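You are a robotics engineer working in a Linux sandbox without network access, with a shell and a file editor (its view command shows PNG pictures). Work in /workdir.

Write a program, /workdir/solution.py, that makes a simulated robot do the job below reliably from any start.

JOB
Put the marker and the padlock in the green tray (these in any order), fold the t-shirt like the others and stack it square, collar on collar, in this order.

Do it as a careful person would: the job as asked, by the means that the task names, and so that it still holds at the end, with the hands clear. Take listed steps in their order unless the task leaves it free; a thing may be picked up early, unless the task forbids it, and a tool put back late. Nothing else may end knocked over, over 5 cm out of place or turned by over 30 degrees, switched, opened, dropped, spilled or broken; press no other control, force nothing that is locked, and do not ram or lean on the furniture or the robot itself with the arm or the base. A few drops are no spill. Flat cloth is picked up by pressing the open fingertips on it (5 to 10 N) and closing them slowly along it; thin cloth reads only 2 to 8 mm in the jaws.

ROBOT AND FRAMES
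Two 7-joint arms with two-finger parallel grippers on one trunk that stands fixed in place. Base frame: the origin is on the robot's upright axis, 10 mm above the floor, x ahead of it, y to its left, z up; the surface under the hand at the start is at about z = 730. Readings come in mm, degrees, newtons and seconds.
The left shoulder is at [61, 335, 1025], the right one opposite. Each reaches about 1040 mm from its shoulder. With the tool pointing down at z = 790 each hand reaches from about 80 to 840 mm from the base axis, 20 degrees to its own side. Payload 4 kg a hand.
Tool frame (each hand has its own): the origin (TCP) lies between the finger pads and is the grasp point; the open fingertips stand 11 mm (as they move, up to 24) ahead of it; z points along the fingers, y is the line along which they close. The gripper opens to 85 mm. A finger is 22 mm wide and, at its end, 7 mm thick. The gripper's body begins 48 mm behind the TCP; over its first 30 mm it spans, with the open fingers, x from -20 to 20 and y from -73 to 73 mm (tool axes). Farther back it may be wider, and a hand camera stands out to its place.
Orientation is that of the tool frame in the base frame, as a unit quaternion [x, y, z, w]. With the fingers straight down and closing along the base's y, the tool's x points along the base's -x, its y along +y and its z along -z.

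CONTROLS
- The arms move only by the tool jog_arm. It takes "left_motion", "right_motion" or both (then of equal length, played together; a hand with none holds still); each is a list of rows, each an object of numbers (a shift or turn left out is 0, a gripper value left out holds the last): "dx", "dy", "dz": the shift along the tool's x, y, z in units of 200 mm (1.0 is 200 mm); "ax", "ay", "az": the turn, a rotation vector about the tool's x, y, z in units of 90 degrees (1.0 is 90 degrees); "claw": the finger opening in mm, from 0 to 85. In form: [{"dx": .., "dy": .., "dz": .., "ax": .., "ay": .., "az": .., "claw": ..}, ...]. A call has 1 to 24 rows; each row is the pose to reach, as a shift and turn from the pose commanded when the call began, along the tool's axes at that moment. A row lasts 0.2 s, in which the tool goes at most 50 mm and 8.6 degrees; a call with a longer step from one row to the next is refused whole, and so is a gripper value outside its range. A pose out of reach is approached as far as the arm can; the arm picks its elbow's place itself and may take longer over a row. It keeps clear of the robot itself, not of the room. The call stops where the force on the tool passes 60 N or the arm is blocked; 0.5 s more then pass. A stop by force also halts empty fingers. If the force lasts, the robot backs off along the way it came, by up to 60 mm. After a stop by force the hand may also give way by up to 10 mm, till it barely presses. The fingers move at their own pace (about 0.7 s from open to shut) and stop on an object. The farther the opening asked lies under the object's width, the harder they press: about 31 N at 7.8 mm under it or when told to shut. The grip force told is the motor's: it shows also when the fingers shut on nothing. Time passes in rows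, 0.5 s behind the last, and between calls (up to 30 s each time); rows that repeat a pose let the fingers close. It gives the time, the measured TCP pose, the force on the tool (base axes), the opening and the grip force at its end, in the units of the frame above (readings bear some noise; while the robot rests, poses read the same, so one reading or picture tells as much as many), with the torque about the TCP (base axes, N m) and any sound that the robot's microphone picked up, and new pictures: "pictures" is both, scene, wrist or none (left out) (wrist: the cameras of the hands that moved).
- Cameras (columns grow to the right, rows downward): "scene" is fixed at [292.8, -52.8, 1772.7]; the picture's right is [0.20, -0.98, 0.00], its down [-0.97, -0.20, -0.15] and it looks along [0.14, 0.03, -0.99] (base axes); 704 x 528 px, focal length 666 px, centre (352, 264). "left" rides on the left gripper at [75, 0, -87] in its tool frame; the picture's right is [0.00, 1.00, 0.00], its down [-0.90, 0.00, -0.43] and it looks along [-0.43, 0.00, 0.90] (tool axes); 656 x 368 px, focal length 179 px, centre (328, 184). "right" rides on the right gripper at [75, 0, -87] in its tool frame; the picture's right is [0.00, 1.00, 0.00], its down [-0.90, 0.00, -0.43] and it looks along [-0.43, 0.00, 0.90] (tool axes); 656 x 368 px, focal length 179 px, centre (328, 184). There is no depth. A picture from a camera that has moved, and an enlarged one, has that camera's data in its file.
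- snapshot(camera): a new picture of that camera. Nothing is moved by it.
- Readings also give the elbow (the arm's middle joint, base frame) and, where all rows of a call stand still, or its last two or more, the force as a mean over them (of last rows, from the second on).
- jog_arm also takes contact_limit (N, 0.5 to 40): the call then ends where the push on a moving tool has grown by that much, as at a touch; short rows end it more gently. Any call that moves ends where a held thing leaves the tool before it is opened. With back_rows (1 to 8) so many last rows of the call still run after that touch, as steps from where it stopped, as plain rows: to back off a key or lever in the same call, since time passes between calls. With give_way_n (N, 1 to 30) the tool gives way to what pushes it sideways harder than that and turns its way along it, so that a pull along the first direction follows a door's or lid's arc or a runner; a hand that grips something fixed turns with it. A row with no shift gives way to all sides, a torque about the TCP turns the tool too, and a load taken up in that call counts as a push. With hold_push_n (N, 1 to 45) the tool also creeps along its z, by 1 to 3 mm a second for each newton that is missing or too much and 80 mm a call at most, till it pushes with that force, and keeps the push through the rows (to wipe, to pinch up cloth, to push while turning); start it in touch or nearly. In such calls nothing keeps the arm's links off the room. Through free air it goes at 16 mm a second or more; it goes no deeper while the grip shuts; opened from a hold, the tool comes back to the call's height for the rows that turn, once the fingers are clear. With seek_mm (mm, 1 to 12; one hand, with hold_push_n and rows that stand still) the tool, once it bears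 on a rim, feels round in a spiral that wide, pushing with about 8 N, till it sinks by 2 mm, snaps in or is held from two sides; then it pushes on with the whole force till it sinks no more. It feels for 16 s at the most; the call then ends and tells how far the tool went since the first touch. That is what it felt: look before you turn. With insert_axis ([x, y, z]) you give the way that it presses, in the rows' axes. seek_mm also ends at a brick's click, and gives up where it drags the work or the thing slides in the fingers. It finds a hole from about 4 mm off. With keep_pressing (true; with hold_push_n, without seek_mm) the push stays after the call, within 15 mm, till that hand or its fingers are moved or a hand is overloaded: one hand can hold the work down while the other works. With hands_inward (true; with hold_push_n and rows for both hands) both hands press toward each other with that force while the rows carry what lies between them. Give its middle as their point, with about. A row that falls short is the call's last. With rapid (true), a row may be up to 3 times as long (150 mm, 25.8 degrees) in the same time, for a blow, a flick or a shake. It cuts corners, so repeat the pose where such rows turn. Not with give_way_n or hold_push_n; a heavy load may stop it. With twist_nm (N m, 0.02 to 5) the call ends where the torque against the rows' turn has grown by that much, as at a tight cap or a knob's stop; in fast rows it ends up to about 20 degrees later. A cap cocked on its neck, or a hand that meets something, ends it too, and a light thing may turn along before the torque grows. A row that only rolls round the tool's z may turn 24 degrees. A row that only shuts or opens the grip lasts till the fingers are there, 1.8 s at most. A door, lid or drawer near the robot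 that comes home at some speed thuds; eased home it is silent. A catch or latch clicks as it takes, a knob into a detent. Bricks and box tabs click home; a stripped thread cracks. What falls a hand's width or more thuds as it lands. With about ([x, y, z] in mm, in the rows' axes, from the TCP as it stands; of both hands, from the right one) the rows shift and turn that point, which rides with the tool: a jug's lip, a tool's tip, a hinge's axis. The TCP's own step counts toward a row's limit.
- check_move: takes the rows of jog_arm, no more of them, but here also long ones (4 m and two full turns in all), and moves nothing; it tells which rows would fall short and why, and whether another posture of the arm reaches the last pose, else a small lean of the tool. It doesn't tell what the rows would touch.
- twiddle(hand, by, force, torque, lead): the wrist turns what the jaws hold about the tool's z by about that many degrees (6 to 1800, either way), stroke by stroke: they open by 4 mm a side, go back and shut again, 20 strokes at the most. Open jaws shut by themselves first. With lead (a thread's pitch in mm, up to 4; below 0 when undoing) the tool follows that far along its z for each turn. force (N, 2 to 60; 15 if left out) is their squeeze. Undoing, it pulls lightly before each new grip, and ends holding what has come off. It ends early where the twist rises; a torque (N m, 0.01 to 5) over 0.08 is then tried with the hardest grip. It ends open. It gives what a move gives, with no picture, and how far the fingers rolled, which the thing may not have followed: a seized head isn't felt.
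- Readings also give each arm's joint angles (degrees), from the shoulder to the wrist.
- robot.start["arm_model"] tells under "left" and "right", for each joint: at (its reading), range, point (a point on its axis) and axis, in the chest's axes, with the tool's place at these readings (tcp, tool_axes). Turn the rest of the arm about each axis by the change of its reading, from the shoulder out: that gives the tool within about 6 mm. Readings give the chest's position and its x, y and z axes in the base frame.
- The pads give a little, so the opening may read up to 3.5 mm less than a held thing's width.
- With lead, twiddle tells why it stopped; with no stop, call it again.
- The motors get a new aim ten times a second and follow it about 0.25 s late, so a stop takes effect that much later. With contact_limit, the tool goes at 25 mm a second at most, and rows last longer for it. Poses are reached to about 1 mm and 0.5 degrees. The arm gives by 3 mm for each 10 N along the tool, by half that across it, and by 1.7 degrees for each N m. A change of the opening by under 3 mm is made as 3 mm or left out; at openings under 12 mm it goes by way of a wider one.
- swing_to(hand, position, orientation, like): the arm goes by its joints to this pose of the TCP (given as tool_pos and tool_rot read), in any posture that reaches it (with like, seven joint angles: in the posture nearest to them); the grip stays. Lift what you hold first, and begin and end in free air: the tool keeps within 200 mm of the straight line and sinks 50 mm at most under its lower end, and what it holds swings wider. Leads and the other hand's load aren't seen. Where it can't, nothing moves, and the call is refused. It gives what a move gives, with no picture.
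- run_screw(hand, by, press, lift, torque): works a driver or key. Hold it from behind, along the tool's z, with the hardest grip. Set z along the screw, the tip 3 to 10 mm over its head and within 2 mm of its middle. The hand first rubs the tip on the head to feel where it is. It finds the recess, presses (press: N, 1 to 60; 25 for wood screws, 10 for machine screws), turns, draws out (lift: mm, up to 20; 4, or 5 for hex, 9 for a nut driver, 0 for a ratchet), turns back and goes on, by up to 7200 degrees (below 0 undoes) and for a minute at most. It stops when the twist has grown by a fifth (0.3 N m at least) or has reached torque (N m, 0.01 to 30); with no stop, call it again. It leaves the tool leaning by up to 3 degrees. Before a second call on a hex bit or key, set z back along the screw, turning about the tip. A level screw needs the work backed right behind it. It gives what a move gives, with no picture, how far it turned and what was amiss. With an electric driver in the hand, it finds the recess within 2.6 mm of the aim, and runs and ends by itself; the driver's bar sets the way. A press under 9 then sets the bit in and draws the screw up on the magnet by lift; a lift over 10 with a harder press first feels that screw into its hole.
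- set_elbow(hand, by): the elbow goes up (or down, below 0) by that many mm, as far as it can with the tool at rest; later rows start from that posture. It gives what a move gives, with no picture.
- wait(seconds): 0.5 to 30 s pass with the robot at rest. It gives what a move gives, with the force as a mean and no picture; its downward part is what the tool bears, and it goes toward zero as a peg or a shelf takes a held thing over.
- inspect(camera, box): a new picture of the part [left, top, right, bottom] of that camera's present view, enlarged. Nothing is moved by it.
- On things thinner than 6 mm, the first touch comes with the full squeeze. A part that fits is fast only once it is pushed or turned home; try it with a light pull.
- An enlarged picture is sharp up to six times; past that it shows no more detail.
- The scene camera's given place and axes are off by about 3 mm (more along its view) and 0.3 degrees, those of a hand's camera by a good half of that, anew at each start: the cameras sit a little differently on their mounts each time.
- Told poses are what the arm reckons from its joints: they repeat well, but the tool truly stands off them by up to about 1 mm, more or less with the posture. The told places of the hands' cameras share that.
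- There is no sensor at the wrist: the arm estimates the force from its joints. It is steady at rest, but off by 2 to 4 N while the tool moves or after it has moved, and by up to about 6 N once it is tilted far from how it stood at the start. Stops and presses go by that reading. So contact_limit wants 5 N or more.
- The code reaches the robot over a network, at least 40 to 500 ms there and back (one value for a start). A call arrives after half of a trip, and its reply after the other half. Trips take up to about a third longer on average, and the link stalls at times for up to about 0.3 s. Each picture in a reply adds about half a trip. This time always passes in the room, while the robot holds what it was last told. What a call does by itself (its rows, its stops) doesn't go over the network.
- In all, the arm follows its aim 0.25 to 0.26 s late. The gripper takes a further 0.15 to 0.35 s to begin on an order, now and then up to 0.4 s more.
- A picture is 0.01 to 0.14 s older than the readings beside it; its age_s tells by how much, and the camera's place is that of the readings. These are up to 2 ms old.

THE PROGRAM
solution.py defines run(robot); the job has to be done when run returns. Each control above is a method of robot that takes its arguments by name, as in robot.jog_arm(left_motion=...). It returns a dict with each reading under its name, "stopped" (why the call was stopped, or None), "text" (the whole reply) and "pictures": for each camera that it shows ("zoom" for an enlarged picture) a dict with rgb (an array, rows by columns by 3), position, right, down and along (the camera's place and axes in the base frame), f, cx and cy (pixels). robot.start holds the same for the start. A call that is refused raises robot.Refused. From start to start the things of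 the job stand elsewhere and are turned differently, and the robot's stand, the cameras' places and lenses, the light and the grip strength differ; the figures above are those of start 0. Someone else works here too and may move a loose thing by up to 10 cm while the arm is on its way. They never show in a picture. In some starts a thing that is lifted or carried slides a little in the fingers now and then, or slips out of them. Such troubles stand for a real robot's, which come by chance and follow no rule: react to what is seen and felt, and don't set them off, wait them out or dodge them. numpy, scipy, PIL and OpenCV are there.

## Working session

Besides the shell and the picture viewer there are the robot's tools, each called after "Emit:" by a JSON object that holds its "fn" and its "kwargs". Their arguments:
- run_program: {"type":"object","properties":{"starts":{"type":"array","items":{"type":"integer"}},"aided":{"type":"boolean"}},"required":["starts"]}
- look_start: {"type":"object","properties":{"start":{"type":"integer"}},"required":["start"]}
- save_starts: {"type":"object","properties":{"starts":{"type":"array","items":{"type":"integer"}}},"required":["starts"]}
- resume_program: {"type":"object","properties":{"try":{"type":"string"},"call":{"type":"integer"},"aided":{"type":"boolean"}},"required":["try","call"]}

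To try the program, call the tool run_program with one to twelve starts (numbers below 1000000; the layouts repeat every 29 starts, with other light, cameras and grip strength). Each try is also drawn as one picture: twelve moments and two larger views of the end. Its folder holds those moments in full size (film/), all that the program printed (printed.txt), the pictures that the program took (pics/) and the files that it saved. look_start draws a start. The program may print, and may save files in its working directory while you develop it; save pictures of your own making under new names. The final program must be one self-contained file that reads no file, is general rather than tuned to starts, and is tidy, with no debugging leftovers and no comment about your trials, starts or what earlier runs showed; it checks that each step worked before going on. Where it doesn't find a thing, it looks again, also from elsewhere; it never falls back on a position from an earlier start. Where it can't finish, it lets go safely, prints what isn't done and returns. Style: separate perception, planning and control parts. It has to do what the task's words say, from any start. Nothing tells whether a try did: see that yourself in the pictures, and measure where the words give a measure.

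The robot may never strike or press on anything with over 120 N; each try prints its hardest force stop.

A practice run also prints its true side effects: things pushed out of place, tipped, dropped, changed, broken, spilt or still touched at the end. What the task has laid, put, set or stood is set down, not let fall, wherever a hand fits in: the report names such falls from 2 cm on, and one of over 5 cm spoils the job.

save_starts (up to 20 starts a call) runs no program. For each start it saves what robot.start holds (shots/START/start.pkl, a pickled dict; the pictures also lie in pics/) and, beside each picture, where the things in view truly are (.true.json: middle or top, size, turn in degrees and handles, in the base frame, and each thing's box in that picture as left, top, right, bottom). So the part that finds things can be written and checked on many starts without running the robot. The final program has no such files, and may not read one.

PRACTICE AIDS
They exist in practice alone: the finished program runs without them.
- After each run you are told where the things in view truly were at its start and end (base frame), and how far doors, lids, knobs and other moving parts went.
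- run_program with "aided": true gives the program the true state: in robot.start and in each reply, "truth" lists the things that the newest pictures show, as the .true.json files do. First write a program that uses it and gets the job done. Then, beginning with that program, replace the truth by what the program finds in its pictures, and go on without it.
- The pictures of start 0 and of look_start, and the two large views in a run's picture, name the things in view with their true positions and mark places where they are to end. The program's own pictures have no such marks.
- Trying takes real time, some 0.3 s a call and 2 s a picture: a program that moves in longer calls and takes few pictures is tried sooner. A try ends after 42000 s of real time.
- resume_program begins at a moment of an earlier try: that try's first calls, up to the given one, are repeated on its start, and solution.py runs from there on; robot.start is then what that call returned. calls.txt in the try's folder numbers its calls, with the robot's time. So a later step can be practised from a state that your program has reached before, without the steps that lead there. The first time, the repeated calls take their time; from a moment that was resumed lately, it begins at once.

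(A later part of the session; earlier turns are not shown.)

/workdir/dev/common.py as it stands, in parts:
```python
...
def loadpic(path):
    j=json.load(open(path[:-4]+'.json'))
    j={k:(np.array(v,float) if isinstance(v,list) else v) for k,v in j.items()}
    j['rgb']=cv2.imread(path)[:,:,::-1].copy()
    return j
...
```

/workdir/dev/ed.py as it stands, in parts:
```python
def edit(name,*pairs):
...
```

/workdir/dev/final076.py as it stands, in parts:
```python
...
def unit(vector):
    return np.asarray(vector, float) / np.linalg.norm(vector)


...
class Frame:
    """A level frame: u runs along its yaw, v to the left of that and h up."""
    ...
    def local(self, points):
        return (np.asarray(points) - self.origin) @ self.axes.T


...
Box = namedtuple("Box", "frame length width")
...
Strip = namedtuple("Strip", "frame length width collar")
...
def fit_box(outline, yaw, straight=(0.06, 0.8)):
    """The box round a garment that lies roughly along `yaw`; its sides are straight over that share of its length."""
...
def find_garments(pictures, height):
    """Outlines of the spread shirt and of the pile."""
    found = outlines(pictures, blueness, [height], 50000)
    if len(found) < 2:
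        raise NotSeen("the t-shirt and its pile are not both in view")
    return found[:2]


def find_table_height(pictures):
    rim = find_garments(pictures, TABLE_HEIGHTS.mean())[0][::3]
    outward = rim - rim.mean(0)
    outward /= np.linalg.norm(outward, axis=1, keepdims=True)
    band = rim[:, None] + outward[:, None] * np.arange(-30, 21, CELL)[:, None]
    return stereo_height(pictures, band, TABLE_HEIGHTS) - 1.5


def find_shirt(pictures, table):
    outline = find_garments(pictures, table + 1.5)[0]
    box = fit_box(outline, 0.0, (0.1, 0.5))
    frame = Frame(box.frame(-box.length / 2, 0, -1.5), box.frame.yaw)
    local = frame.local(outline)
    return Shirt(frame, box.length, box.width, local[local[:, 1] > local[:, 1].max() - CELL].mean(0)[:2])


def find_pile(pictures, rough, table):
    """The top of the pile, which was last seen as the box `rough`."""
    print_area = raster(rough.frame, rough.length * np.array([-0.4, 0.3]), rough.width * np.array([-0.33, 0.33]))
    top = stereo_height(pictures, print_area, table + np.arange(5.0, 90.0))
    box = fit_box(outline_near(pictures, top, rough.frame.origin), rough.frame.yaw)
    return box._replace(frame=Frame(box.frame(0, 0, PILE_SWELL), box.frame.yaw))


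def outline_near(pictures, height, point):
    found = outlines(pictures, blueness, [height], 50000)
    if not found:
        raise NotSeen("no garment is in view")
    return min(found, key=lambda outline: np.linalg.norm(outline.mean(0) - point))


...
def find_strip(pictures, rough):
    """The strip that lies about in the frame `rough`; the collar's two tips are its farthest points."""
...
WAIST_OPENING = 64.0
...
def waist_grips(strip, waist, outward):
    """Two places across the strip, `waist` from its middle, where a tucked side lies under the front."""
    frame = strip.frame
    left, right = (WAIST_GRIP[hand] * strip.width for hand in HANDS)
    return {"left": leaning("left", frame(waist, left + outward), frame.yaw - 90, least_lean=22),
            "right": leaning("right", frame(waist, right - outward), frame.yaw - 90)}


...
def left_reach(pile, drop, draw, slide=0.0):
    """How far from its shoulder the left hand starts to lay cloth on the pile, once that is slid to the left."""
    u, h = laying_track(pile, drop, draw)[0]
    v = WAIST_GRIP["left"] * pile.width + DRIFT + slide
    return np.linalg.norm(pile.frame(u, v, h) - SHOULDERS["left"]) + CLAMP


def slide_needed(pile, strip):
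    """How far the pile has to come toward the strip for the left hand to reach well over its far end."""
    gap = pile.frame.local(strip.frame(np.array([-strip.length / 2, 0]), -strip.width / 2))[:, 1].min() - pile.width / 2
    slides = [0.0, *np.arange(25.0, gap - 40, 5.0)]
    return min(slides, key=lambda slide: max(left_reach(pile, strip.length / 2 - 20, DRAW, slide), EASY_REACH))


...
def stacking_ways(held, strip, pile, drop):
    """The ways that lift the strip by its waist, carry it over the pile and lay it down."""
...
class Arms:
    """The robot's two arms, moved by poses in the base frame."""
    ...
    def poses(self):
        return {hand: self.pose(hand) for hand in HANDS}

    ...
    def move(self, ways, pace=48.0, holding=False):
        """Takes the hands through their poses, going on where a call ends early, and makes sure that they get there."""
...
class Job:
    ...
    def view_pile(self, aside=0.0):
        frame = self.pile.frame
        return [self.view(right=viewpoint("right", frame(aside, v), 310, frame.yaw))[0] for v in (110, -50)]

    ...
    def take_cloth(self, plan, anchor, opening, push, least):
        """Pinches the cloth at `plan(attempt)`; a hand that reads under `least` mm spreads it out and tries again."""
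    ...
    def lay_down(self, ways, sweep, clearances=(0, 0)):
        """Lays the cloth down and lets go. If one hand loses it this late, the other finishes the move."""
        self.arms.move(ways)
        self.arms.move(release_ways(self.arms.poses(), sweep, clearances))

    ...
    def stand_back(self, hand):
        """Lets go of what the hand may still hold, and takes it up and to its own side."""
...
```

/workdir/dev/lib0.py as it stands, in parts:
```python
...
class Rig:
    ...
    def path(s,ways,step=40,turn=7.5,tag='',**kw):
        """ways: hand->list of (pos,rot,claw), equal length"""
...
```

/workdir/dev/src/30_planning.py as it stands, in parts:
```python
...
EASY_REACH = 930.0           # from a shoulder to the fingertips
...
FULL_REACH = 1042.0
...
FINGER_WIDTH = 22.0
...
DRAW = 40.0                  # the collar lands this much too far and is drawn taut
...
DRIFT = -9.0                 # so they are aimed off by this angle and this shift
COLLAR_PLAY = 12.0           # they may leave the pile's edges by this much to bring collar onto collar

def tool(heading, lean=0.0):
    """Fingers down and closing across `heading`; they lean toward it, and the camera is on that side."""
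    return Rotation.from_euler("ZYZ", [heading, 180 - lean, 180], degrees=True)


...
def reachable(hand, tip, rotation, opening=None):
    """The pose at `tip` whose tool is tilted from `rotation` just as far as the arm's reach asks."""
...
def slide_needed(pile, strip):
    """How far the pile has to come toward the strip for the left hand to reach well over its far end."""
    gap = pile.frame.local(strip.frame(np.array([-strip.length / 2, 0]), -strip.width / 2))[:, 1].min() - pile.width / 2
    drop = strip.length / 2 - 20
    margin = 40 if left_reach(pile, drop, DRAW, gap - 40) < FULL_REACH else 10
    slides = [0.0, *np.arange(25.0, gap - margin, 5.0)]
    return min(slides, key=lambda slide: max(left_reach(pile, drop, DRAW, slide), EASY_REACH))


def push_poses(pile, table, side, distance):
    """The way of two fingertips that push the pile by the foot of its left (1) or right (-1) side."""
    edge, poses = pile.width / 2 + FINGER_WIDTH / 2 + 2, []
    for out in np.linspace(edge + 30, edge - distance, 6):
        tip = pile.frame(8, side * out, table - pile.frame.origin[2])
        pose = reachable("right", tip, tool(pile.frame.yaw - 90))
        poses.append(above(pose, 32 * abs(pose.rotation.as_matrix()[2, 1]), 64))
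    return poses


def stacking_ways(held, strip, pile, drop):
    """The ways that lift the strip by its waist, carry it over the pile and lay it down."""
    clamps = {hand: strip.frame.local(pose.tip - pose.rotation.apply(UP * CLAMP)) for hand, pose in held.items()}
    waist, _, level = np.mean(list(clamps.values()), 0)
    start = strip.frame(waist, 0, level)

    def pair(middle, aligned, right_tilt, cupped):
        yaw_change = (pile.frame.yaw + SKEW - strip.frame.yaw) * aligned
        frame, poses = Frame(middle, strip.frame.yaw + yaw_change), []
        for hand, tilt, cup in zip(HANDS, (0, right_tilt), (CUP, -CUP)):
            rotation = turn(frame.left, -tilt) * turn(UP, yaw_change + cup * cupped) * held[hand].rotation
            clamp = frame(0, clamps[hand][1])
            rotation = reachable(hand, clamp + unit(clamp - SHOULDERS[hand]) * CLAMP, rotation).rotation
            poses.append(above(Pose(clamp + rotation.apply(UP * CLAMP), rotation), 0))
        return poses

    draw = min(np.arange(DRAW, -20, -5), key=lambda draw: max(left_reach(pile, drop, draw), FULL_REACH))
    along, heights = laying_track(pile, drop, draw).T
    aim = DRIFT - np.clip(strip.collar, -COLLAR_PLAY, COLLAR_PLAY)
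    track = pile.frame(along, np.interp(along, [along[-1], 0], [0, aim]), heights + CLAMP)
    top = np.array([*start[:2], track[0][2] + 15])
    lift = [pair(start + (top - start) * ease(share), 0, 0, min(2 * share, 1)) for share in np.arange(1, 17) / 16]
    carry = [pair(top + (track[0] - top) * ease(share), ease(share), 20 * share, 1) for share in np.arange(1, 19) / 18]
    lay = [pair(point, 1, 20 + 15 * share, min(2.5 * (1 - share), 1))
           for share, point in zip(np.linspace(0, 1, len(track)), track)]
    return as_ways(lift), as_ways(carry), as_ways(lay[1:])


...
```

View /workdir/out/o.png

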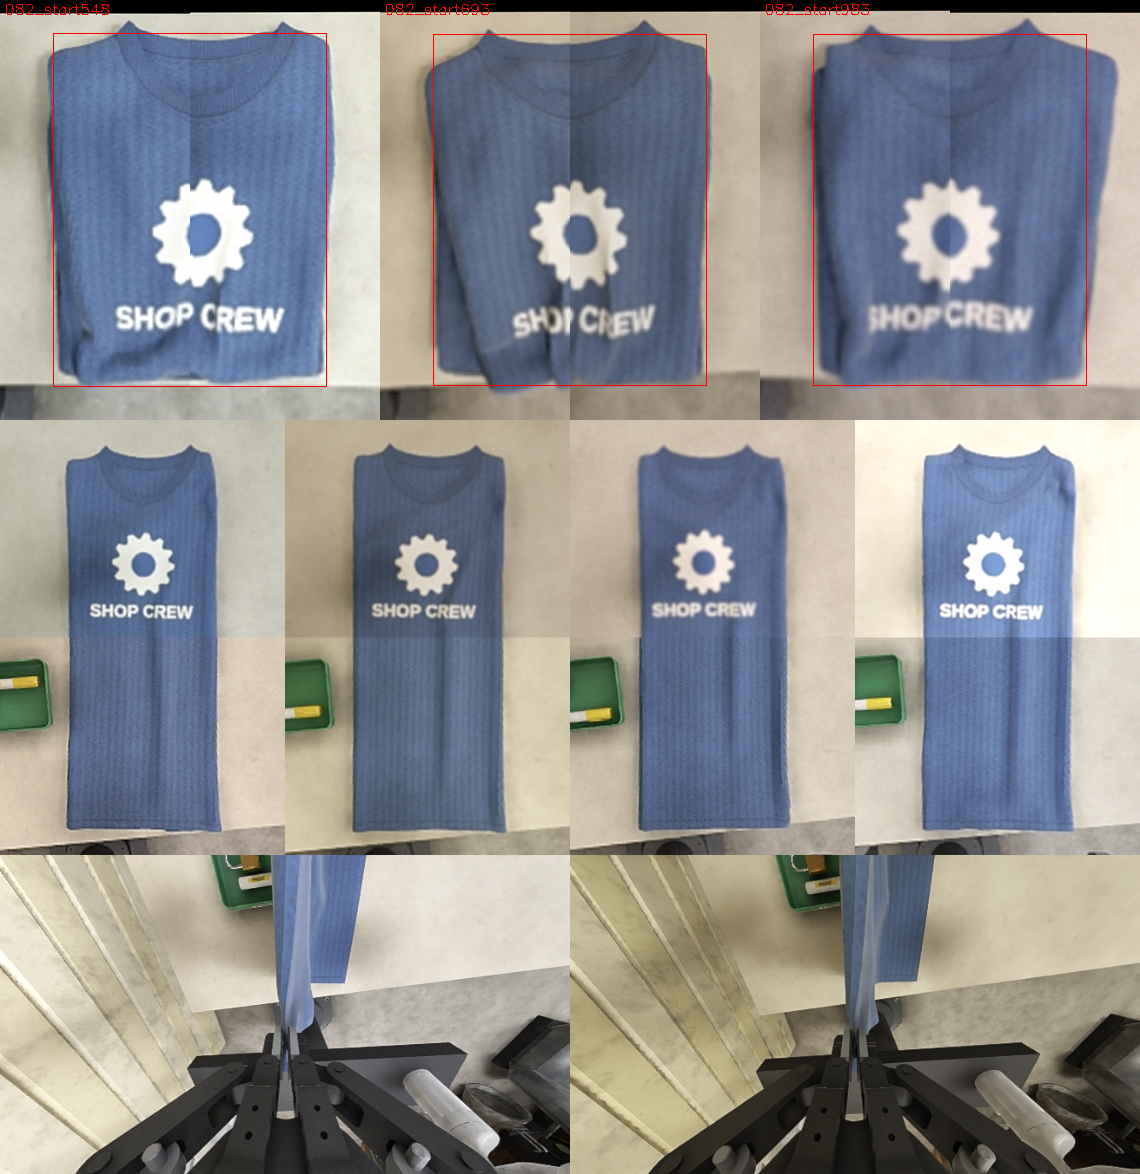

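```bash
cd /workdir && ls runs/082_start722/film | tr '\n' ' '; sed -n 72,101p runs/082_start722/calls.txt | tr '\n' ';'; python - <<'E'
import cv2,glob,numpy as np
F=sorted(glob.glob('runs/082_start722/film/*.png'))
cv2.imwrite('out/o.png',cv2.resize(np.hstack([cv2.imread(f) for f in F[9:12]]),None,fx=.8,fy=.8))
E
cat > dev/mk_dbg.py <<'E'
# debug program that resumes just before the waist pinch
import sys,glob;sys.path[:0]=['dev','.']
from common import *
import final076 as S
run=sys.argv[1];extra=sys.argv[2] if len(sys.argv)>2 else ''
ld=lambda f:dict(loadpic(f),opening=85)
LL=sorted(glob.glob(f'runs/{run}/pics/*_left.png'));R=sorted(glob.glob(f'runs/{run}/pics/*_right.png'))
tab=S.find_table_height([ld(f) for f in LL[1:4]+R[1:4]])
bf=[f for f in R if f<LL[-1]];before=[ld(f) for f in bf[-2:]];sp=[ld(LL[-2]),ld(bf[-3])]
p=before[1];o=p['position'];d=p['along']-0.5*p['down'];c=o+d*(775-o[2])/d[2]
pile=S.find_pile(before,S.fit_box(S.outline_near(before,775,c),0),tab)
c=(sp[0]['position']+sp[1]['position'])/2;c[2]=tab+5
strip=S.find_strip(sp,S.Frame(c,-4))
B=lambda b:f'Box(Frame({b.frame.origin.round(1).tolist()},{b.frame.yaw:.2f}),{b.length:.1f},{b.width:.1f})'
print(B(pile),B(strip),[round(S.left_reach(pile,strip.length/2-18,d)) for d in(40,0)])
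src=''.join(open(f).read() for f in sorted(glob.glob('dev/src/*.py')))
src+=f'''
{extra}
def run(robot):
    job=Job(Arms(robot));arms=job.arms;job.table={tab};job.pile={B(pile)};strip=Strip(*{B(strip)},{strip.collar:.1f})
    front=strip.length/2+14
    job.take_cloth(lambda attempt: waist_grips(strip, strip.length / 2 - front, 7 * attempt),anchor=np.zeros(3), opening=WAIST_OPENING, push=10, least=3)
    lift,carry,lay=stacking_ways(arms.poses(),strip,job.pile,front-WAIST_OPENING/2)
    for ways in (lift,carry):
        arms.move(ways,holding=True)
    job.lay_down(lay, -(WAIST_OPENING / 2 + 8) * job.pile.frame.ahead, clearances=(17, 0))
    job.stand_back("left")
    f=job.pile.frame;P=job.view_pile()
    l=f.local(outline_near(P,f.origin[2]+8,f.origin));print("over L %.0f R %.0f"%(l[:,1].max()-job.pile.width/2,-l[:,1].min()-job.pile.width/2))
    pickle.dump([([dict(p,rgb=np.asarray(p["rgb"])) for p in P],f.origin,f.yaw,job.pile.length,job.pile.width)],open("pat.pkl","wb"))
'''
open('solution.py','w').write(src)
c=[l.split() for l in open(f'runs/{run}/calls.txt')];sn=[int(x[0]) for x in c if x[-1]=='snapshot'];print('resume at',sn[-6],tab)
E
python dev/mk_dbg.py 082_start693; python dev/mk_dbg.py 082_start722
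```

```text
00_0s.png 01_17s.png 02_35s.png 03_52s.png 04_63s.png 05_81s.png 06_98s.png 07_124s.png 08_147s.png 09_169s.png 10_209s.png 11_234s.png 72 161.7 s jog_arm;73 162.7 s jog_arm;74 166.4 s jog_arm;75 166.5 s snapshot;76 168.7 s jog_arm;77 168.8 s snapshot;78 173.2 s jog_arm;79 184.8 s jog_arm;80 185.6 s jog_arm;81 189.6 s jog_arm;82 193.8 s jog_arm;83 198.5 s jog_arm;84 200.7 s jog_arm;85 203.9 s jog_arm;86 204.0 s snapshot;87 207.3 s jog_arm;88 207.4 s snapshot;89 208.9 s jog_arm;90 208.9 s snapshot;91 209.9 s jog_arm;92 212.3 s jog_arm;93 216.4 s jog_arm;94 218.2 s jog_arm;95 223.2 s jog_arm;96 225.4 s jog_arm;97 228.4 s jog_arm;98 228.5 s snapshot;99 230.7 s jog_arm;100 230.8 s snapshot;101 233.8 s jog_arm;Box(Frame([613.6, -420.6, 791.5],1.23),351.4,273.6) Box(Frame([762.8, -127.1, 749.5],-1.33),687.7,266.2) [1044, 1015]
resume at 76 744.5
Box(Frame([621.8, -282.9, 792.5],2.35),372.2,557.8) Box(Frame([759.7, -123.5, 753.5],-0.68),687.0,261.9) [924, 891]
resume at 77 748.5
```

View /workdir/out/o.png

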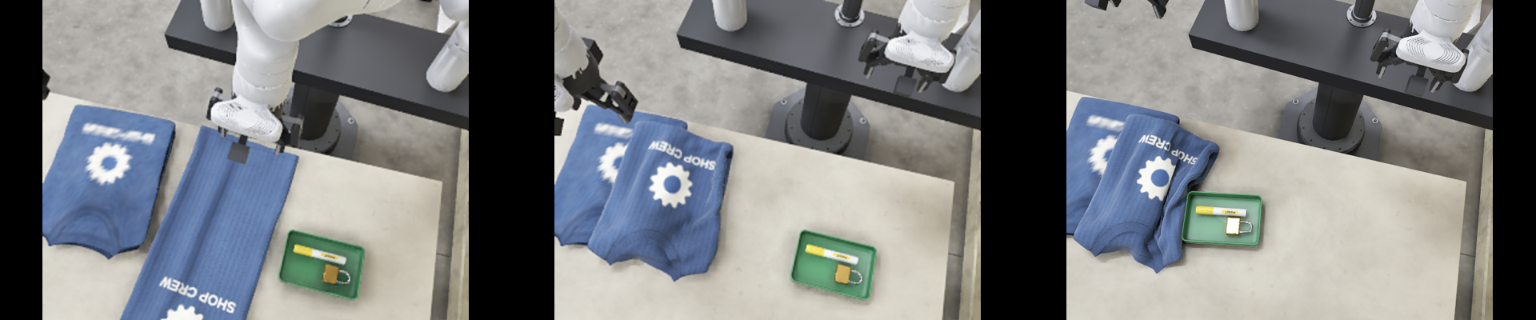

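```bash
cd /workdir && python - <<'E'
import sys;sys.path.insert(0,'dev')
from ed import edit
edit('30_planning.py',
('''    drop = strip.length / 2 - 20
    margin = 40 if left_reach(pile, drop, DRAW, gap - 40) < FULL_REACH else 10
    slides = [0.0, *np.arange(25.0, gap - margin, 5.0)]
    return min(slides, key=lambda slide: max(left_reach(pile, drop, DRAW, slide), EASY_REACH))''',
'''    slides = [0.0, *np.arange(25.0, gap - 40, 5.0)]
    return min(slides, key=lambda slide: max(left_reach(pile, strip.length / 2 - 20, DRAW, slide), EASY_REACH))'''),
("COLLAR_PLAY = 12.0           # they may leave the pile's edges by this much to bring collar onto collar",
 "COLLAR_SHARE = 0.5           # a collar that is off the middle is brought this far onto the pile's, the edges yield"),
('aim = DRIFT - np.clip(strip.collar, -COLLAR_PLAY, COLLAR_PLAY)','aim = DRIFT - COLLAR_SHARE * strip.collar'),
('def push_poses(','        pose = reachable("right", tip, tool(pile.frame.yaw - 90))',
'''def push_poses(pile, table, shift):
    """The way of two fingertips that push the pile by the foot of its left or right side."""
    edge = -np.sign(shift @ pile.frame.left) * (pile.width / 2 + FINGER_WIDTH / 2 + 2)
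    touch, poses = pile.frame(8, edge, table - pile.frame.origin[2]), []
    for tip in np.linspace(touch - 30 * unit(shift), touch + shift, 6):
'''))
E
grep -n -A10 'def push_poses' dev/src/30_planning.py; grep -n 'pile_shift\|slide_pile\|pile_home' dev/src/*.py; python - <<'E'
import sys,glob;sys.path[:0]=['/workdir/dev','/workdir']
from common import *
import final076 as S
from multiprocessing import Pool
def one(run):
    cv2.setNumThreads(1)
    ld=lambda f:dict(loadpic(f),opening=85)
    LL=sorted(glob.glob(run+'/pics/*_left.png'));R=sorted(glob.glob(run+'/pics/*_right.png'))
    P=[ld(f) for f in LL[1:4]+R[1:4]];tab=S.find_table_height(P);sh=S.find_shirt(P,tab)
    r=S.fit_box(S.find_garments(P,tab+30)[1],sh.frame.yaw);p=S.find_pile([ld(f) for f in R[4:6]],r,tab)
    return [*r[1:],*p[1:],r.length-p.length,r.width-p.width]
A=np.array(list(map(one,sorted(glob.glob('runs/07[56]*')+glob.glob('runs/082*')+glob.glob('runs/058*')))))
print(A.min(0).round(),A.max(0).round())
E
```

```text
287:def push_poses(pile, table, shift):
288-    """The way of two fingertips that push the pile by the foot of its left or right side."""
289-    edge = -np.sign(shift @ pile.frame.left) * (pile.width / 2 + FINGER_WIDTH / 2 + 2)
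290-    touch, poses = pile.frame(8, edge, table - pile.frame.origin[2]), []
291-    for tip in np.linspace(touch - 30 * unit(shift), touch + shift, 6):
292-        pose = reachable("right", tip, tool(pile.frame.yaw - 90))
293-        poses.append(above(pose, 32 * abs(pose.rotation.as_matrix()[2, 1]), 64))
294-    return poses
295-
296-
297-def stacking_ways(held, strip, pile, drop):
dev/src/50_job.py:18:        self.shirt = self.pile = self.pile_home = self.tray = self.area = self.fold_width = None
dev/src/50_job.py:19:        self.tray_shift, self.pile_shift = np.zeros(3), 0.0
dev/src/50_job.py:68:        self.pile_home = self.pile.frame.origin
dev/src/50_job.py:261:    def slide_pile(self, distance):
dev/src/50_job.py:267:        self.pile_shift += distance
dev/src/50_job.py:284:            self.slide_pile(slide)
dev/src/50_job.py:333:        if self.pile_shift:
dev/src/50_job.py:334:            self.slide_pile(-self.pile_shift)
dev/src/50_job.py:336:                distance = np.linalg.norm((self.check_stack() - self.pile_home)[:2])
[357. 279. 351. 274.   1.   2.] [370. 300. 358. 280.  18.  25.]
```

```bash
cd /workdir && cat -n dev/src/50_job.py
```

```text
     1	# ---------------------------------------------------------------------------------------
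     2	# The job
     3	# ---------------------------------------------------------------------------------------
     4	
     5	# A thing's solid part is `body` long and `width` wide, with its middle at `grip_at` along the thing.
     6	# `berth` is how far from the tray's middle the thing is to lie.
     7	Thing = namedtuple("Thing", "name look length body width grip_at berth")
     8	THINGS = (Thing("padlock", padlock_look, 65.0, 34.0, 40.0, -16.0, (41.0, 15.0)),
     9	          Thing("marker", marker_look, 120.0, 120.0, 18.0, 0.0, (12.0, 24.0)))
    10	TRIES = 4
    11	THICKEST_CLOTH = 20.0
    12	
    13	
    14	class Job:
    15	    def __init__(self, arms):
    16	        self.arms = arms
    17	        self.table, self.felt_heights = TABLE_HEIGHTS.mean(), []
    18	        self.shirt = self.pile = self.pile_home = self.tray = self.area = self.fold_width = None
    19	        self.tray_shift, self.pile_shift = np.zeros(3), 0.0
    20	
    21	    # Looking
    22	
    23	    def view(self, **poses):
    24	        """Takes the hands to these poses and returns their cameras' pictures."""
    25	        self.arms.travel(poses)
    26	        return [self.arms.look(hand) for hand in poses]
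    27	
    28	    def view_length(self, frame, v):
    29	        """Pictures of a garment whose hem is in the origin of `frame`, taken over the line `v`."""
    30	        left, right = both_hands(viewpoint("left", frame(170, v)), viewpoint("right", frame(540, v - 60)))
    31	        return self.view(left=left, right=right)
    32	
    33	    def view_pile(self, aside=0.0):
    34	        frame = self.pile.frame
    35	        return [self.view(right=viewpoint("right", frame(aside, v), 310, frame.yaw))[0] for v in (110, -50)]
    36	
    37	    @staticmethod
    38	    def perceive(look_and_find):
    39	        """Calls `look_and_find(aside)`; if it finds nothing, again with the viewpoints that far aside."""
    40	        for aside in (0.0, 50.0):
    41	            with suppress(NotSeen):
    42	                return look_and_find(aside)
    43	            log("    ! not seen")  #DBG
    44	        return look_and_find(-50.0)
    45	
    46	    def scan_table(self, aside):
    47	        pictures = []
    48	        for x in (400, 660, 920):
    49	            pictures += self.view(**survey_poses(x + aside, aside))
    50	        self.table = find_table_height(pictures)
    51	        self.shirt = find_shirt(pictures, self.table)
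    52	        self.tray = find_tray(pictures, self.table)
    53	        self.area = table_round(self.tray, self.shirt)
    54	        self.pile = fit_box(find_garments(pictures, self.table + 30)[1], self.shirt.frame.yaw)
    55	        log("table", self.table, "shirt", self.shirt.frame.origin, "%.1f %.0f %.0f" % (self.shirt.frame.yaw, *self.shirt[1:3]), self.shirt.cuff)  #DBG
    56	
    57	    def measure_pile(self):
    58	        self.pile = self.perceive(lambda aside: find_pile(self.view_pile(aside), self.pile, self.table))
    59	        log("pile", self.pile.frame.origin, "%.1f %.0f %.0f" % (self.pile.frame.yaw, *self.pile[1:3]))  #DBG
    60	
    61	    def survey(self):
    62	        """Finds the table's height, the shirt, the pile and the tray."""
    63	        for hand in reversed(HANDS):
    64	            self.arms.swing(hand, survey_poses(400, 0)[hand])
    65	        self.perceive(self.scan_table)
    66	        self.measure_pile()
    67	        self.fold_width = self.pile.width - SPREADING
    68	        self.pile_home = self.pile.frame.origin
    69	
    70	    # The marker and the padlock
    71	
    72	    def find_things(self):
    73	        """Looks over the tray and the table round it, from further places if need be."""
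    74	        places = {}
    75	        for x, y, height in ((-90, 30, 340), (-130, 150, 220), (-130, -80, 220), (0, 0, 160), (130, 50, 260)):
    76	            pictures = self.view(left=viewpoint("left", self.tray.frame.origin + [x, y, 0], height))
    77	            if height > 300:
    78	                with suppress(NotSeen):
    79	                    self.tray = find_tray(pictures, self.table)
    80	            for thing in THINGS:
    81	                if not places.get(thing):
    82	                    places[thing] = find_thing(pictures, thing.look, self.area, self.tray.frame.origin, 380)
    83	            if all(places.values()):
    84	                return places
    85	        missing = " and the ".join(thing.name for thing in THINGS if not places[thing])
    86	        raise NotSeen(f"the {missing} cannot be seen")
    87	
    88	    def close_in(self, thing, place):
    89	        """Hovers over the thing, following it if it is moved. Returns its place and the hand's heading."""
    90	        for _ in range(TRIES):
    91	            heading = nearest_angle(place.yaw, bearing(place.origin - SHOULDERS["left"]) / 2, 180)
    92	            pictures = self.view(left=grip_pose(place, thing.grip_at, heading, 85, WIDE_OPEN))
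    93	            expected, place = place, find_thing(pictures, thing.look, self.area, place.origin, 130)
    94	            if not place:
    95	                raise NotSeen(f"the {thing.name} is no longer where it was")
    96	            log(thing.name, place.origin, place.yaw, place.score)  #DBG
    97	            if np.linalg.norm(place.origin - expected.origin) < 12:
    98	                break
    99	        return place, nearest_angle(place.yaw, heading, 180)
   100	
   101	    def nudge_tray(self, shift):
   102	        start, end = nudge_poses(self.tray, shift)
   103	        self.arms.move({"left": [shifted(start, UP * 50, start.opening)] * 3 + [start]})
   104	        self.arms.move({"left": [end, shifted(end, -8 * unit(shift))]}, pace=6)
   105	        self.arms.rise("left", 70)
   106	        self.tray_shift = self.tray_shift + shift
   107	
   108	    def grip(self, thing, place, heading):
   109	        """Shuts the jaws on the thing, which may be propped on the tray's rim. Returns the height at which they did."""
   110	        arms = self.arms
   111	        propped = TRAY_RIM if share_over_tray(self.tray, thing, place) else 0
   112	        arms.move({"left": [grip_pose(place, thing.grip_at, heading, propped + height, thing.width + 2 * PLAY)
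   113	                            for height in (55, TRAY_RIM)]})
   114	        touched = arms.touch_down("left", propped + TRAY_RIM + 18)
   115	        level = touched_height(arms.pose("left"), arms.opening("left"))
   116	        log("level", level - self.table, propped)  #DBG
   117	        if not touched or level > self.table + propped + 9:
   118	            raise Trouble(f"the fingers did not come down beside the {thing.name}")
   119	        arms.set_opening("left", 0, rise=3 + thing.width / 10)
   120	        reading = arms.opening("left")
   121	        if abs(reading + 1 - thing.width) > 5:
   122	            arms.let_go("left")
   123	            raise Trouble(f"the jaws read {reading} mm, which is not the {thing.name}")
   124	        if not propped:
   125	            self.felt_heights.append(level)
   126	            self.table = min(self.felt_heights)
   127	        return level
   128	
   129	    def carry_to_tray(self, thing, goal):
   130	        """Carries the held thing low over the table. Returns how far ahead of its planned seat it sits in the hand."""
   131	        arms = self.arms
   132	        arms.move({"left": [shifted(arms.pose("left"), UP * CARRY_HEIGHT)]}, pace=25, holding=True)
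   133	        arms.move({"left": [grip_pose(backdrop(self.tray, goal), 0, goal.yaw, CARRY_HEIGHT)]}, holding=True)
   134	        tip, rotation, _ = arms.pose("left")
   135	        offset = find_held_end(arms.look("left"), tip, rotation.apply([1, 0, 0])) - thing.body / 2
   136	        say(thing.name, "offset", offset)  #DBG
   137	        if abs(offset) > 35:
   138	            raise Trouble(f"the {thing.name} is held only by its end")
   139	        return offset
   140	
   141	    def lower(self, thing, place, heading):
   142	        """Lowers the held thing into the frame `place`. Returns whether it came to rest there."""
   143	        arms = self.arms
   144	        arms.move({"left": [grip_pose(place, thing.grip_at, heading, height)
   145	                            for height in (CARRY_HEIGHT, CARRY_HEIGHT, TRAY_RIM + 6)]}, holding=True)
   146	        touched = arms.touch_down("left", arms.pose("left").tip[2] - self.table + 8)
   147	        log("rest", place.local(arms.pose("left").tip)[2])  #DBG
   148	        return touched and place.local(arms.pose("left").tip)[2] < TRAY_RIM - 6
   149	
   150	    def move_to_tray(self, thing, place, other):
   151	        """One attempt. If it fails with the thing in the hand, the thing is put back."""
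   152	        arms = self.arms
   153	        place, heading = self.close_in(thing, place)
   154	        shift = tray_shift_needed(self.tray, thing, place)
   155	        if shift.any() and np.linalg.norm(self.tray_shift + shift) < 45:
   156	            say("nudge", shift)  #DBG
   157	            self.nudge_tray(shift)
   158	            return
   159	        place = spoil(thing, place)  #DBG
   160	        try:
   161	            level = self.grip(thing, place, heading)
   162	            place = Frame([*place.origin[:2], level], place.yaw)
   163	            goal = Frame([*berth(self.tray, thing, other)[:2], level],
   164	                         nearest_angle(self.tray.frame.yaw, heading / 2 - 20, 180))
   165	            offset = self.carry_to_tray(thing, goal)
   166	            offset = spoil_offset(thing, offset)  #DBG
   167	            if not self.lower(thing, Frame(goal(-offset, 0), goal.yaw + place.yaw - heading), goal.yaw):
   168	                raise Trouble(f"the {thing.name} did not come to rest inside the tray")
   169	            arms.let_go("left")
   170	        except Trouble:
   171	            arms.rise("left", max(CARRY_HEIGHT - place.local(arms.pose("left").tip)[2], 0))
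   172	            if arms.holds_something("left"):
   173	                self.lower(thing, place, heading)
   174	                arms.let_go("left")
   175	            raise
   176	
   177	    def put_things_in_tray(self):
   178	        """Takes the things in turn, so that one which lies in the other's way is cleared first."""
   179	        places = self.find_things()
   180	        for thing, other in [THINGS, THINGS[::-1]] * (TRIES + 2):
   181	            if share_over_tray(self.tray, thing, places[thing]) < 1:
   182	                try:
   183	                    self.move_to_tray(thing, places[thing], places[other])
   184	                except Trouble as trouble:
   185	                    say(f"Trying again: {trouble}.")
   186	                places = self.find_things()
   187	        self.check_tray(places)
   188	
   189	    def check_tray(self, places):
   190	        for thing, place in places.items():
   191	            if share_over_tray(self.tray, thing, place) < 1:
   192	                raise Trouble(f"the {thing.name} is not in the tray")
   193	
   194	    # The t-shirt
   195	
   196	    def take_cloth(self, plan, anchor, opening, push, least):
   197	        """Pinches the cloth at `plan(attempt)`; a hand that reads under `least` mm spreads it out and tries harder."""
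   198	        arms, hands = self.arms, HANDS
   199	        for attempt in range(TRIES):
   200	            arms.pinch({hand: plan(attempt)[hand] for hand in hands}, anchor, opening, push + 3 * attempt)
   201	            say("pinch", [self.arms.opening(h) for h in HANDS], np.array([self.arms.pose(h).tip[2] - self.table for h in HANDS]))  #DBG
   202	            hands = [hand for hand in hands if not least <= arms.opening(hand) <= THICKEST_CLOTH]
   203	            if not hands:
   204	                return
   205	            arms.unpinch(hands, anchor, opening, push)
   206	        raise Trouble("the cloth could not be pinched up")
   207	
   208	    def lay_down(self, ways, sweep, clearances=(0, 0)):
   209	        """Lays the cloth down and lets go. If one hand loses it this late, the other finishes the move."""
   210	        self.arms.move(ways)
   211	        self.arms.move(release_ways(self.arms.poses(), sweep, clearances))
   212	
   213	    def persist(self, step):
   214	        """Does a step with the cloth. If that fails, the cloth is laid back, and after a slip the step starts anew."""
   215	        for tries_left in reversed(range(TRIES)):
   216	            try:
   217	                return step()
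   218	            except Trouble as trouble:
   219	                if any(map(self.arms.holds_something, HANDS)):
   220	                    with suppress(FellShort):
   221	                        self.arms.retrace()
   222	                    self.arms.move(release_ways(self.arms.poses(), np.zeros(3)))
   223	                if not tries_left or not isinstance(trouble, Slipped):
   224	                    raise
   225	                say(f"Trying again: {trouble}.")
   226	
   227	    def fold_left_side(self):
   228	        arms = self.arms
   229	        checkpoint(self)  #DBG
   230	        shirt = self.perceive(lambda aside: find_shirt(self.view_length(self.shirt.frame, 120 + aside), self.table))
   231	        if abs(shirt.width - self.shirt.width) > 30 or np.linalg.norm(shirt.cuff - self.shirt.cuff) > 60:
   232	            raise Trouble("the t-shirt no longer lies spread out")
   233	        self.shirt = shirt
   234	        log("shirt", self.shirt.frame.origin, "%.1f %.0f %.0f" % (self.shirt.frame.yaw, *self.shirt[1:3]), self.shirt.cuff)  #DBG
   235	        self.take_cloth(lambda attempt: side_fold_grips(shirt, 5 * attempt),
   236	                        anchor=-shirt.frame.left, opening=40, push=7, least=1.5)
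   237	        rise, fall = side_fold_ways(shirt, arms.poses(), self.fold_width)
   238	        arms.move(rise, holding=True)
   239	        self.lay_down(fall, -50 * shirt.frame.left)
   240	
   241	    def turn_over(self):
   242	        """Turns the shirt over onto its right side. Returns the site of the strip."""
   243	        arms, shirt, width = self.arms, self.shirt, self.fold_width
   244	        checkpoint(self)  #DBG
   245	        crease = self.perceive(lambda aside: find_crease(self.view_length(shirt.frame, 120 + aside), shirt))
   246	        say("want %.0f crease %.0f %.0f" % (width / 2, crease(30), crease(640)))  #DBG
   247	        report(self, shirt.frame)  #DBG
   248	        if max(abs(crease(u) - width / 2) for u in (0, shirt.length)) > 50:
   249	            raise Trouble("the t-shirt's left side is not folded in")
   250	        site = strip_site(shirt, self.tray, width)
   251	        self.take_cloth(lambda attempt: crease_grips(shirt, crease - 5 * attempt),
   252	                        anchor=-shirt.frame.left, opening=40, push=7, least=1.8)
   253	        held = arms.poses()
   254	        grips = {hand: turn(UP, site.yaw - shirt.frame.yaw) * held[hand].rotation for hand in HANDS}
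   255	        arms.move(hoist_ways(shirt, held, site, width), holding=True)
   256	        fold = second_crease(shirt, crease, find_flap(arms.look("left"), site, width), width)
   257	        say("flap edge %.1f" % fold(125)); report(self, site)  #DBG
   258	        self.lay_down(turn_over_ways(site, fold, arms.poses(), grips, width), -40 * site.left)
   259	        return site
   260	
   261	    def slide_pile(self, distance):
   262	        """Slides the pile to its left (or right, below 0) with the fingertips of the right hand."""
   263	        start, *way, end = push_poses(self.pile, self.table, -np.sign(distance), abs(distance))
   264	        self.arms.move({"right": [shifted(start, UP * 130, start.opening), start]})
   265	        self.arms.move({"right": [*way, end]}, pace=15)
   266	        self.pile = self.pile._replace(frame=Frame(self.pile.frame(0, distance), self.pile.frame.yaw))
   267	        self.pile_shift += distance
   268	        back = 20 * unit(start.tip - end.tip)
   269	        self.arms.move({"right": [shifted(end, back), shifted(end, back + UP * 130)]})
   270	
   271	    def stack(self, site):
   272	        arms, shirt = self.arms, self.shirt
   273	        checkpoint(self, site)  #DBG
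   274	        middle = site(shirt.length / 2, -self.fold_width / 2, 5)
   275	        strip = self.perceive(lambda aside: find_strip(self.view_length(site, aside - 80), Frame(middle, site.yaw)))
   276	        l, r = side_lines(site.local(outline_near([arms.look(h) for h in HANDS], self.table + 5, middle)), 20, 640)  #DBG
   277	        say("strip %.0f x %.0f" % strip[1:3], "hem %.0f %.0f shoulder %.0f %.0f" % (l(30), r(30), l(640), r(640)))  #DBG
   278	        report(self, strip.frame)  #DBG
   279	        if abs(strip.width - self.fold_width) > 50 or abs(strip.length - shirt.length) > 60:
   280	            raise Trouble("the t-shirt does not lie in a strip as wide as the pile")
   281	        slide = slide_needed(self.pile, strip)
   282	        log("slide", slide)  #DBG
   283	        if slide:
   284	            self.slide_pile(slide)
   285	        self.measure_pile()
   286	        front = strip.length / 2 + 14
   287	        self.take_cloth(lambda attempt: waist_grips(strip, strip.length / 2 - front, 7 * attempt),
   288	                        anchor=np.zeros(3), opening=WAIST_OPENING, push=10, least=3)
   289	        checkpoint(self, strip, front)  #DBG
   290	        lift, carry, lay = stacking_ways(arms.poses(), strip, self.pile, front - WAIST_OPENING / 2)
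   291	        for ways in (lift, carry):
   292	            arms.move(ways, holding=True)
   293	            arms.look("left"); arms.look("right"); report(self, self.pile.frame)  #DBG
   294	        self.lay_down(lay, -(WAIST_OPENING / 2 + 8) * self.pile.frame.ahead, clearances=(17, 0))
   295	
   296	    def check_stack(self):
   297	        """Makes sure that the stack is hardly larger than the pile was. Returns its middle."""
   298	        top = Frame(self.pile.frame(0, 0, PILE_SWELL), self.pile.frame.yaw)
   299	        stack = self.perceive(lambda aside: find_stack(self.view_pile(aside), top))
   300	        say("stacked", top.local(stack.frame.origin), "%.1f %.0f %.0f" % (stack.frame.yaw - top.yaw, *stack[1:]))  #DBG
   301	        report(self, self.pile.frame)  #DBG
   302	        growth = max(stack.length - self.pile.length - 2 * PILE_SWELL, stack.width - self.pile.width)
   303	        if growth > 25:
   304	            raise Trouble(f"the stack is {growth:.0f} mm larger than the pile was")
   305	        return stack.frame.origin
   306	
   307	    def fold_and_stack(self):
   308	        self.persist(self.fold_left_side)
   309	        site = self.persist(self.turn_over)
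   310	        self.persist(lambda: self.stack(site))
   311	        self.stand_back("left")
   312	        if cloth_lies_at([self.arms.look("left")], site(self.shirt.length / 2, -self.fold_width / 2)):
   313	            raise Trouble("the t-shirt still lies beside the pile")
   314	        self.check_stack()
   315	
   316	    # Finishing
   317	
   318	    def stand_back(self, hand):
   319	        """Lets go of what the hand may still hold, and takes it up and to its own side."""
   320	        if self.arms.holds_something(hand):
   321	            with suppress(Trouble):
   322	                self.arms.rise(hand, min(self.table + 80 - self.arms.pose(hand).tip[2], 0))
   323	                self.arms.touch_down(hand, 46)
   324	            self.arms.let_go(hand)
   325	        self.arms.rise(hand, max(self.table + 100 - self.arms.pose(hand).tip[2], 0))
   326	        self.arms.travel({hand: survey_poses(400, 0)[hand]})
   327	
   328	    def tidy_up(self):
   329	        try:
   330	            self.stand_back("left")
   331	        finally:
   332	            self.stand_back("right")
   333	        if self.pile_shift:
   334	            self.slide_pile(-self.pile_shift)
   335	            try:
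   336	                distance = np.linalg.norm((self.check_stack() - self.pile_home)[:2])
   337	            finally:
   338	                self.stand_back("right")
   339	            if distance > 45:
   340	                raise Trouble(f"the pile lies {distance:.0f} mm from its place")
   341	
   342	
   343	def run(robot):
   344	    job = Job(Arms(robot))
   345	    steps = [("finding the things", job.survey),
   346	             ("putting the marker and the padlock in the tray", job.put_things_in_tray),
   347	             ("folding and stacking the t-shirt", job.fold_and_stack)]
   348	    steps = debug_steps(job, steps)  #DBG
   349	    for index, (_, step) in enumerate(steps):
   350	        try:
   351	            step()
   352	        except Trouble as trouble:
   353	            say(f"Not done: {', '.join(name for name, _ in steps[index:])} ({trouble}).")
   354	            break
   355	    try:
   356	        job.tidy_up()
   357	    except Trouble as trouble:
   358	        say(f"Not done: leaving the pile square in its place, with the hands clear ({trouble}).")
```

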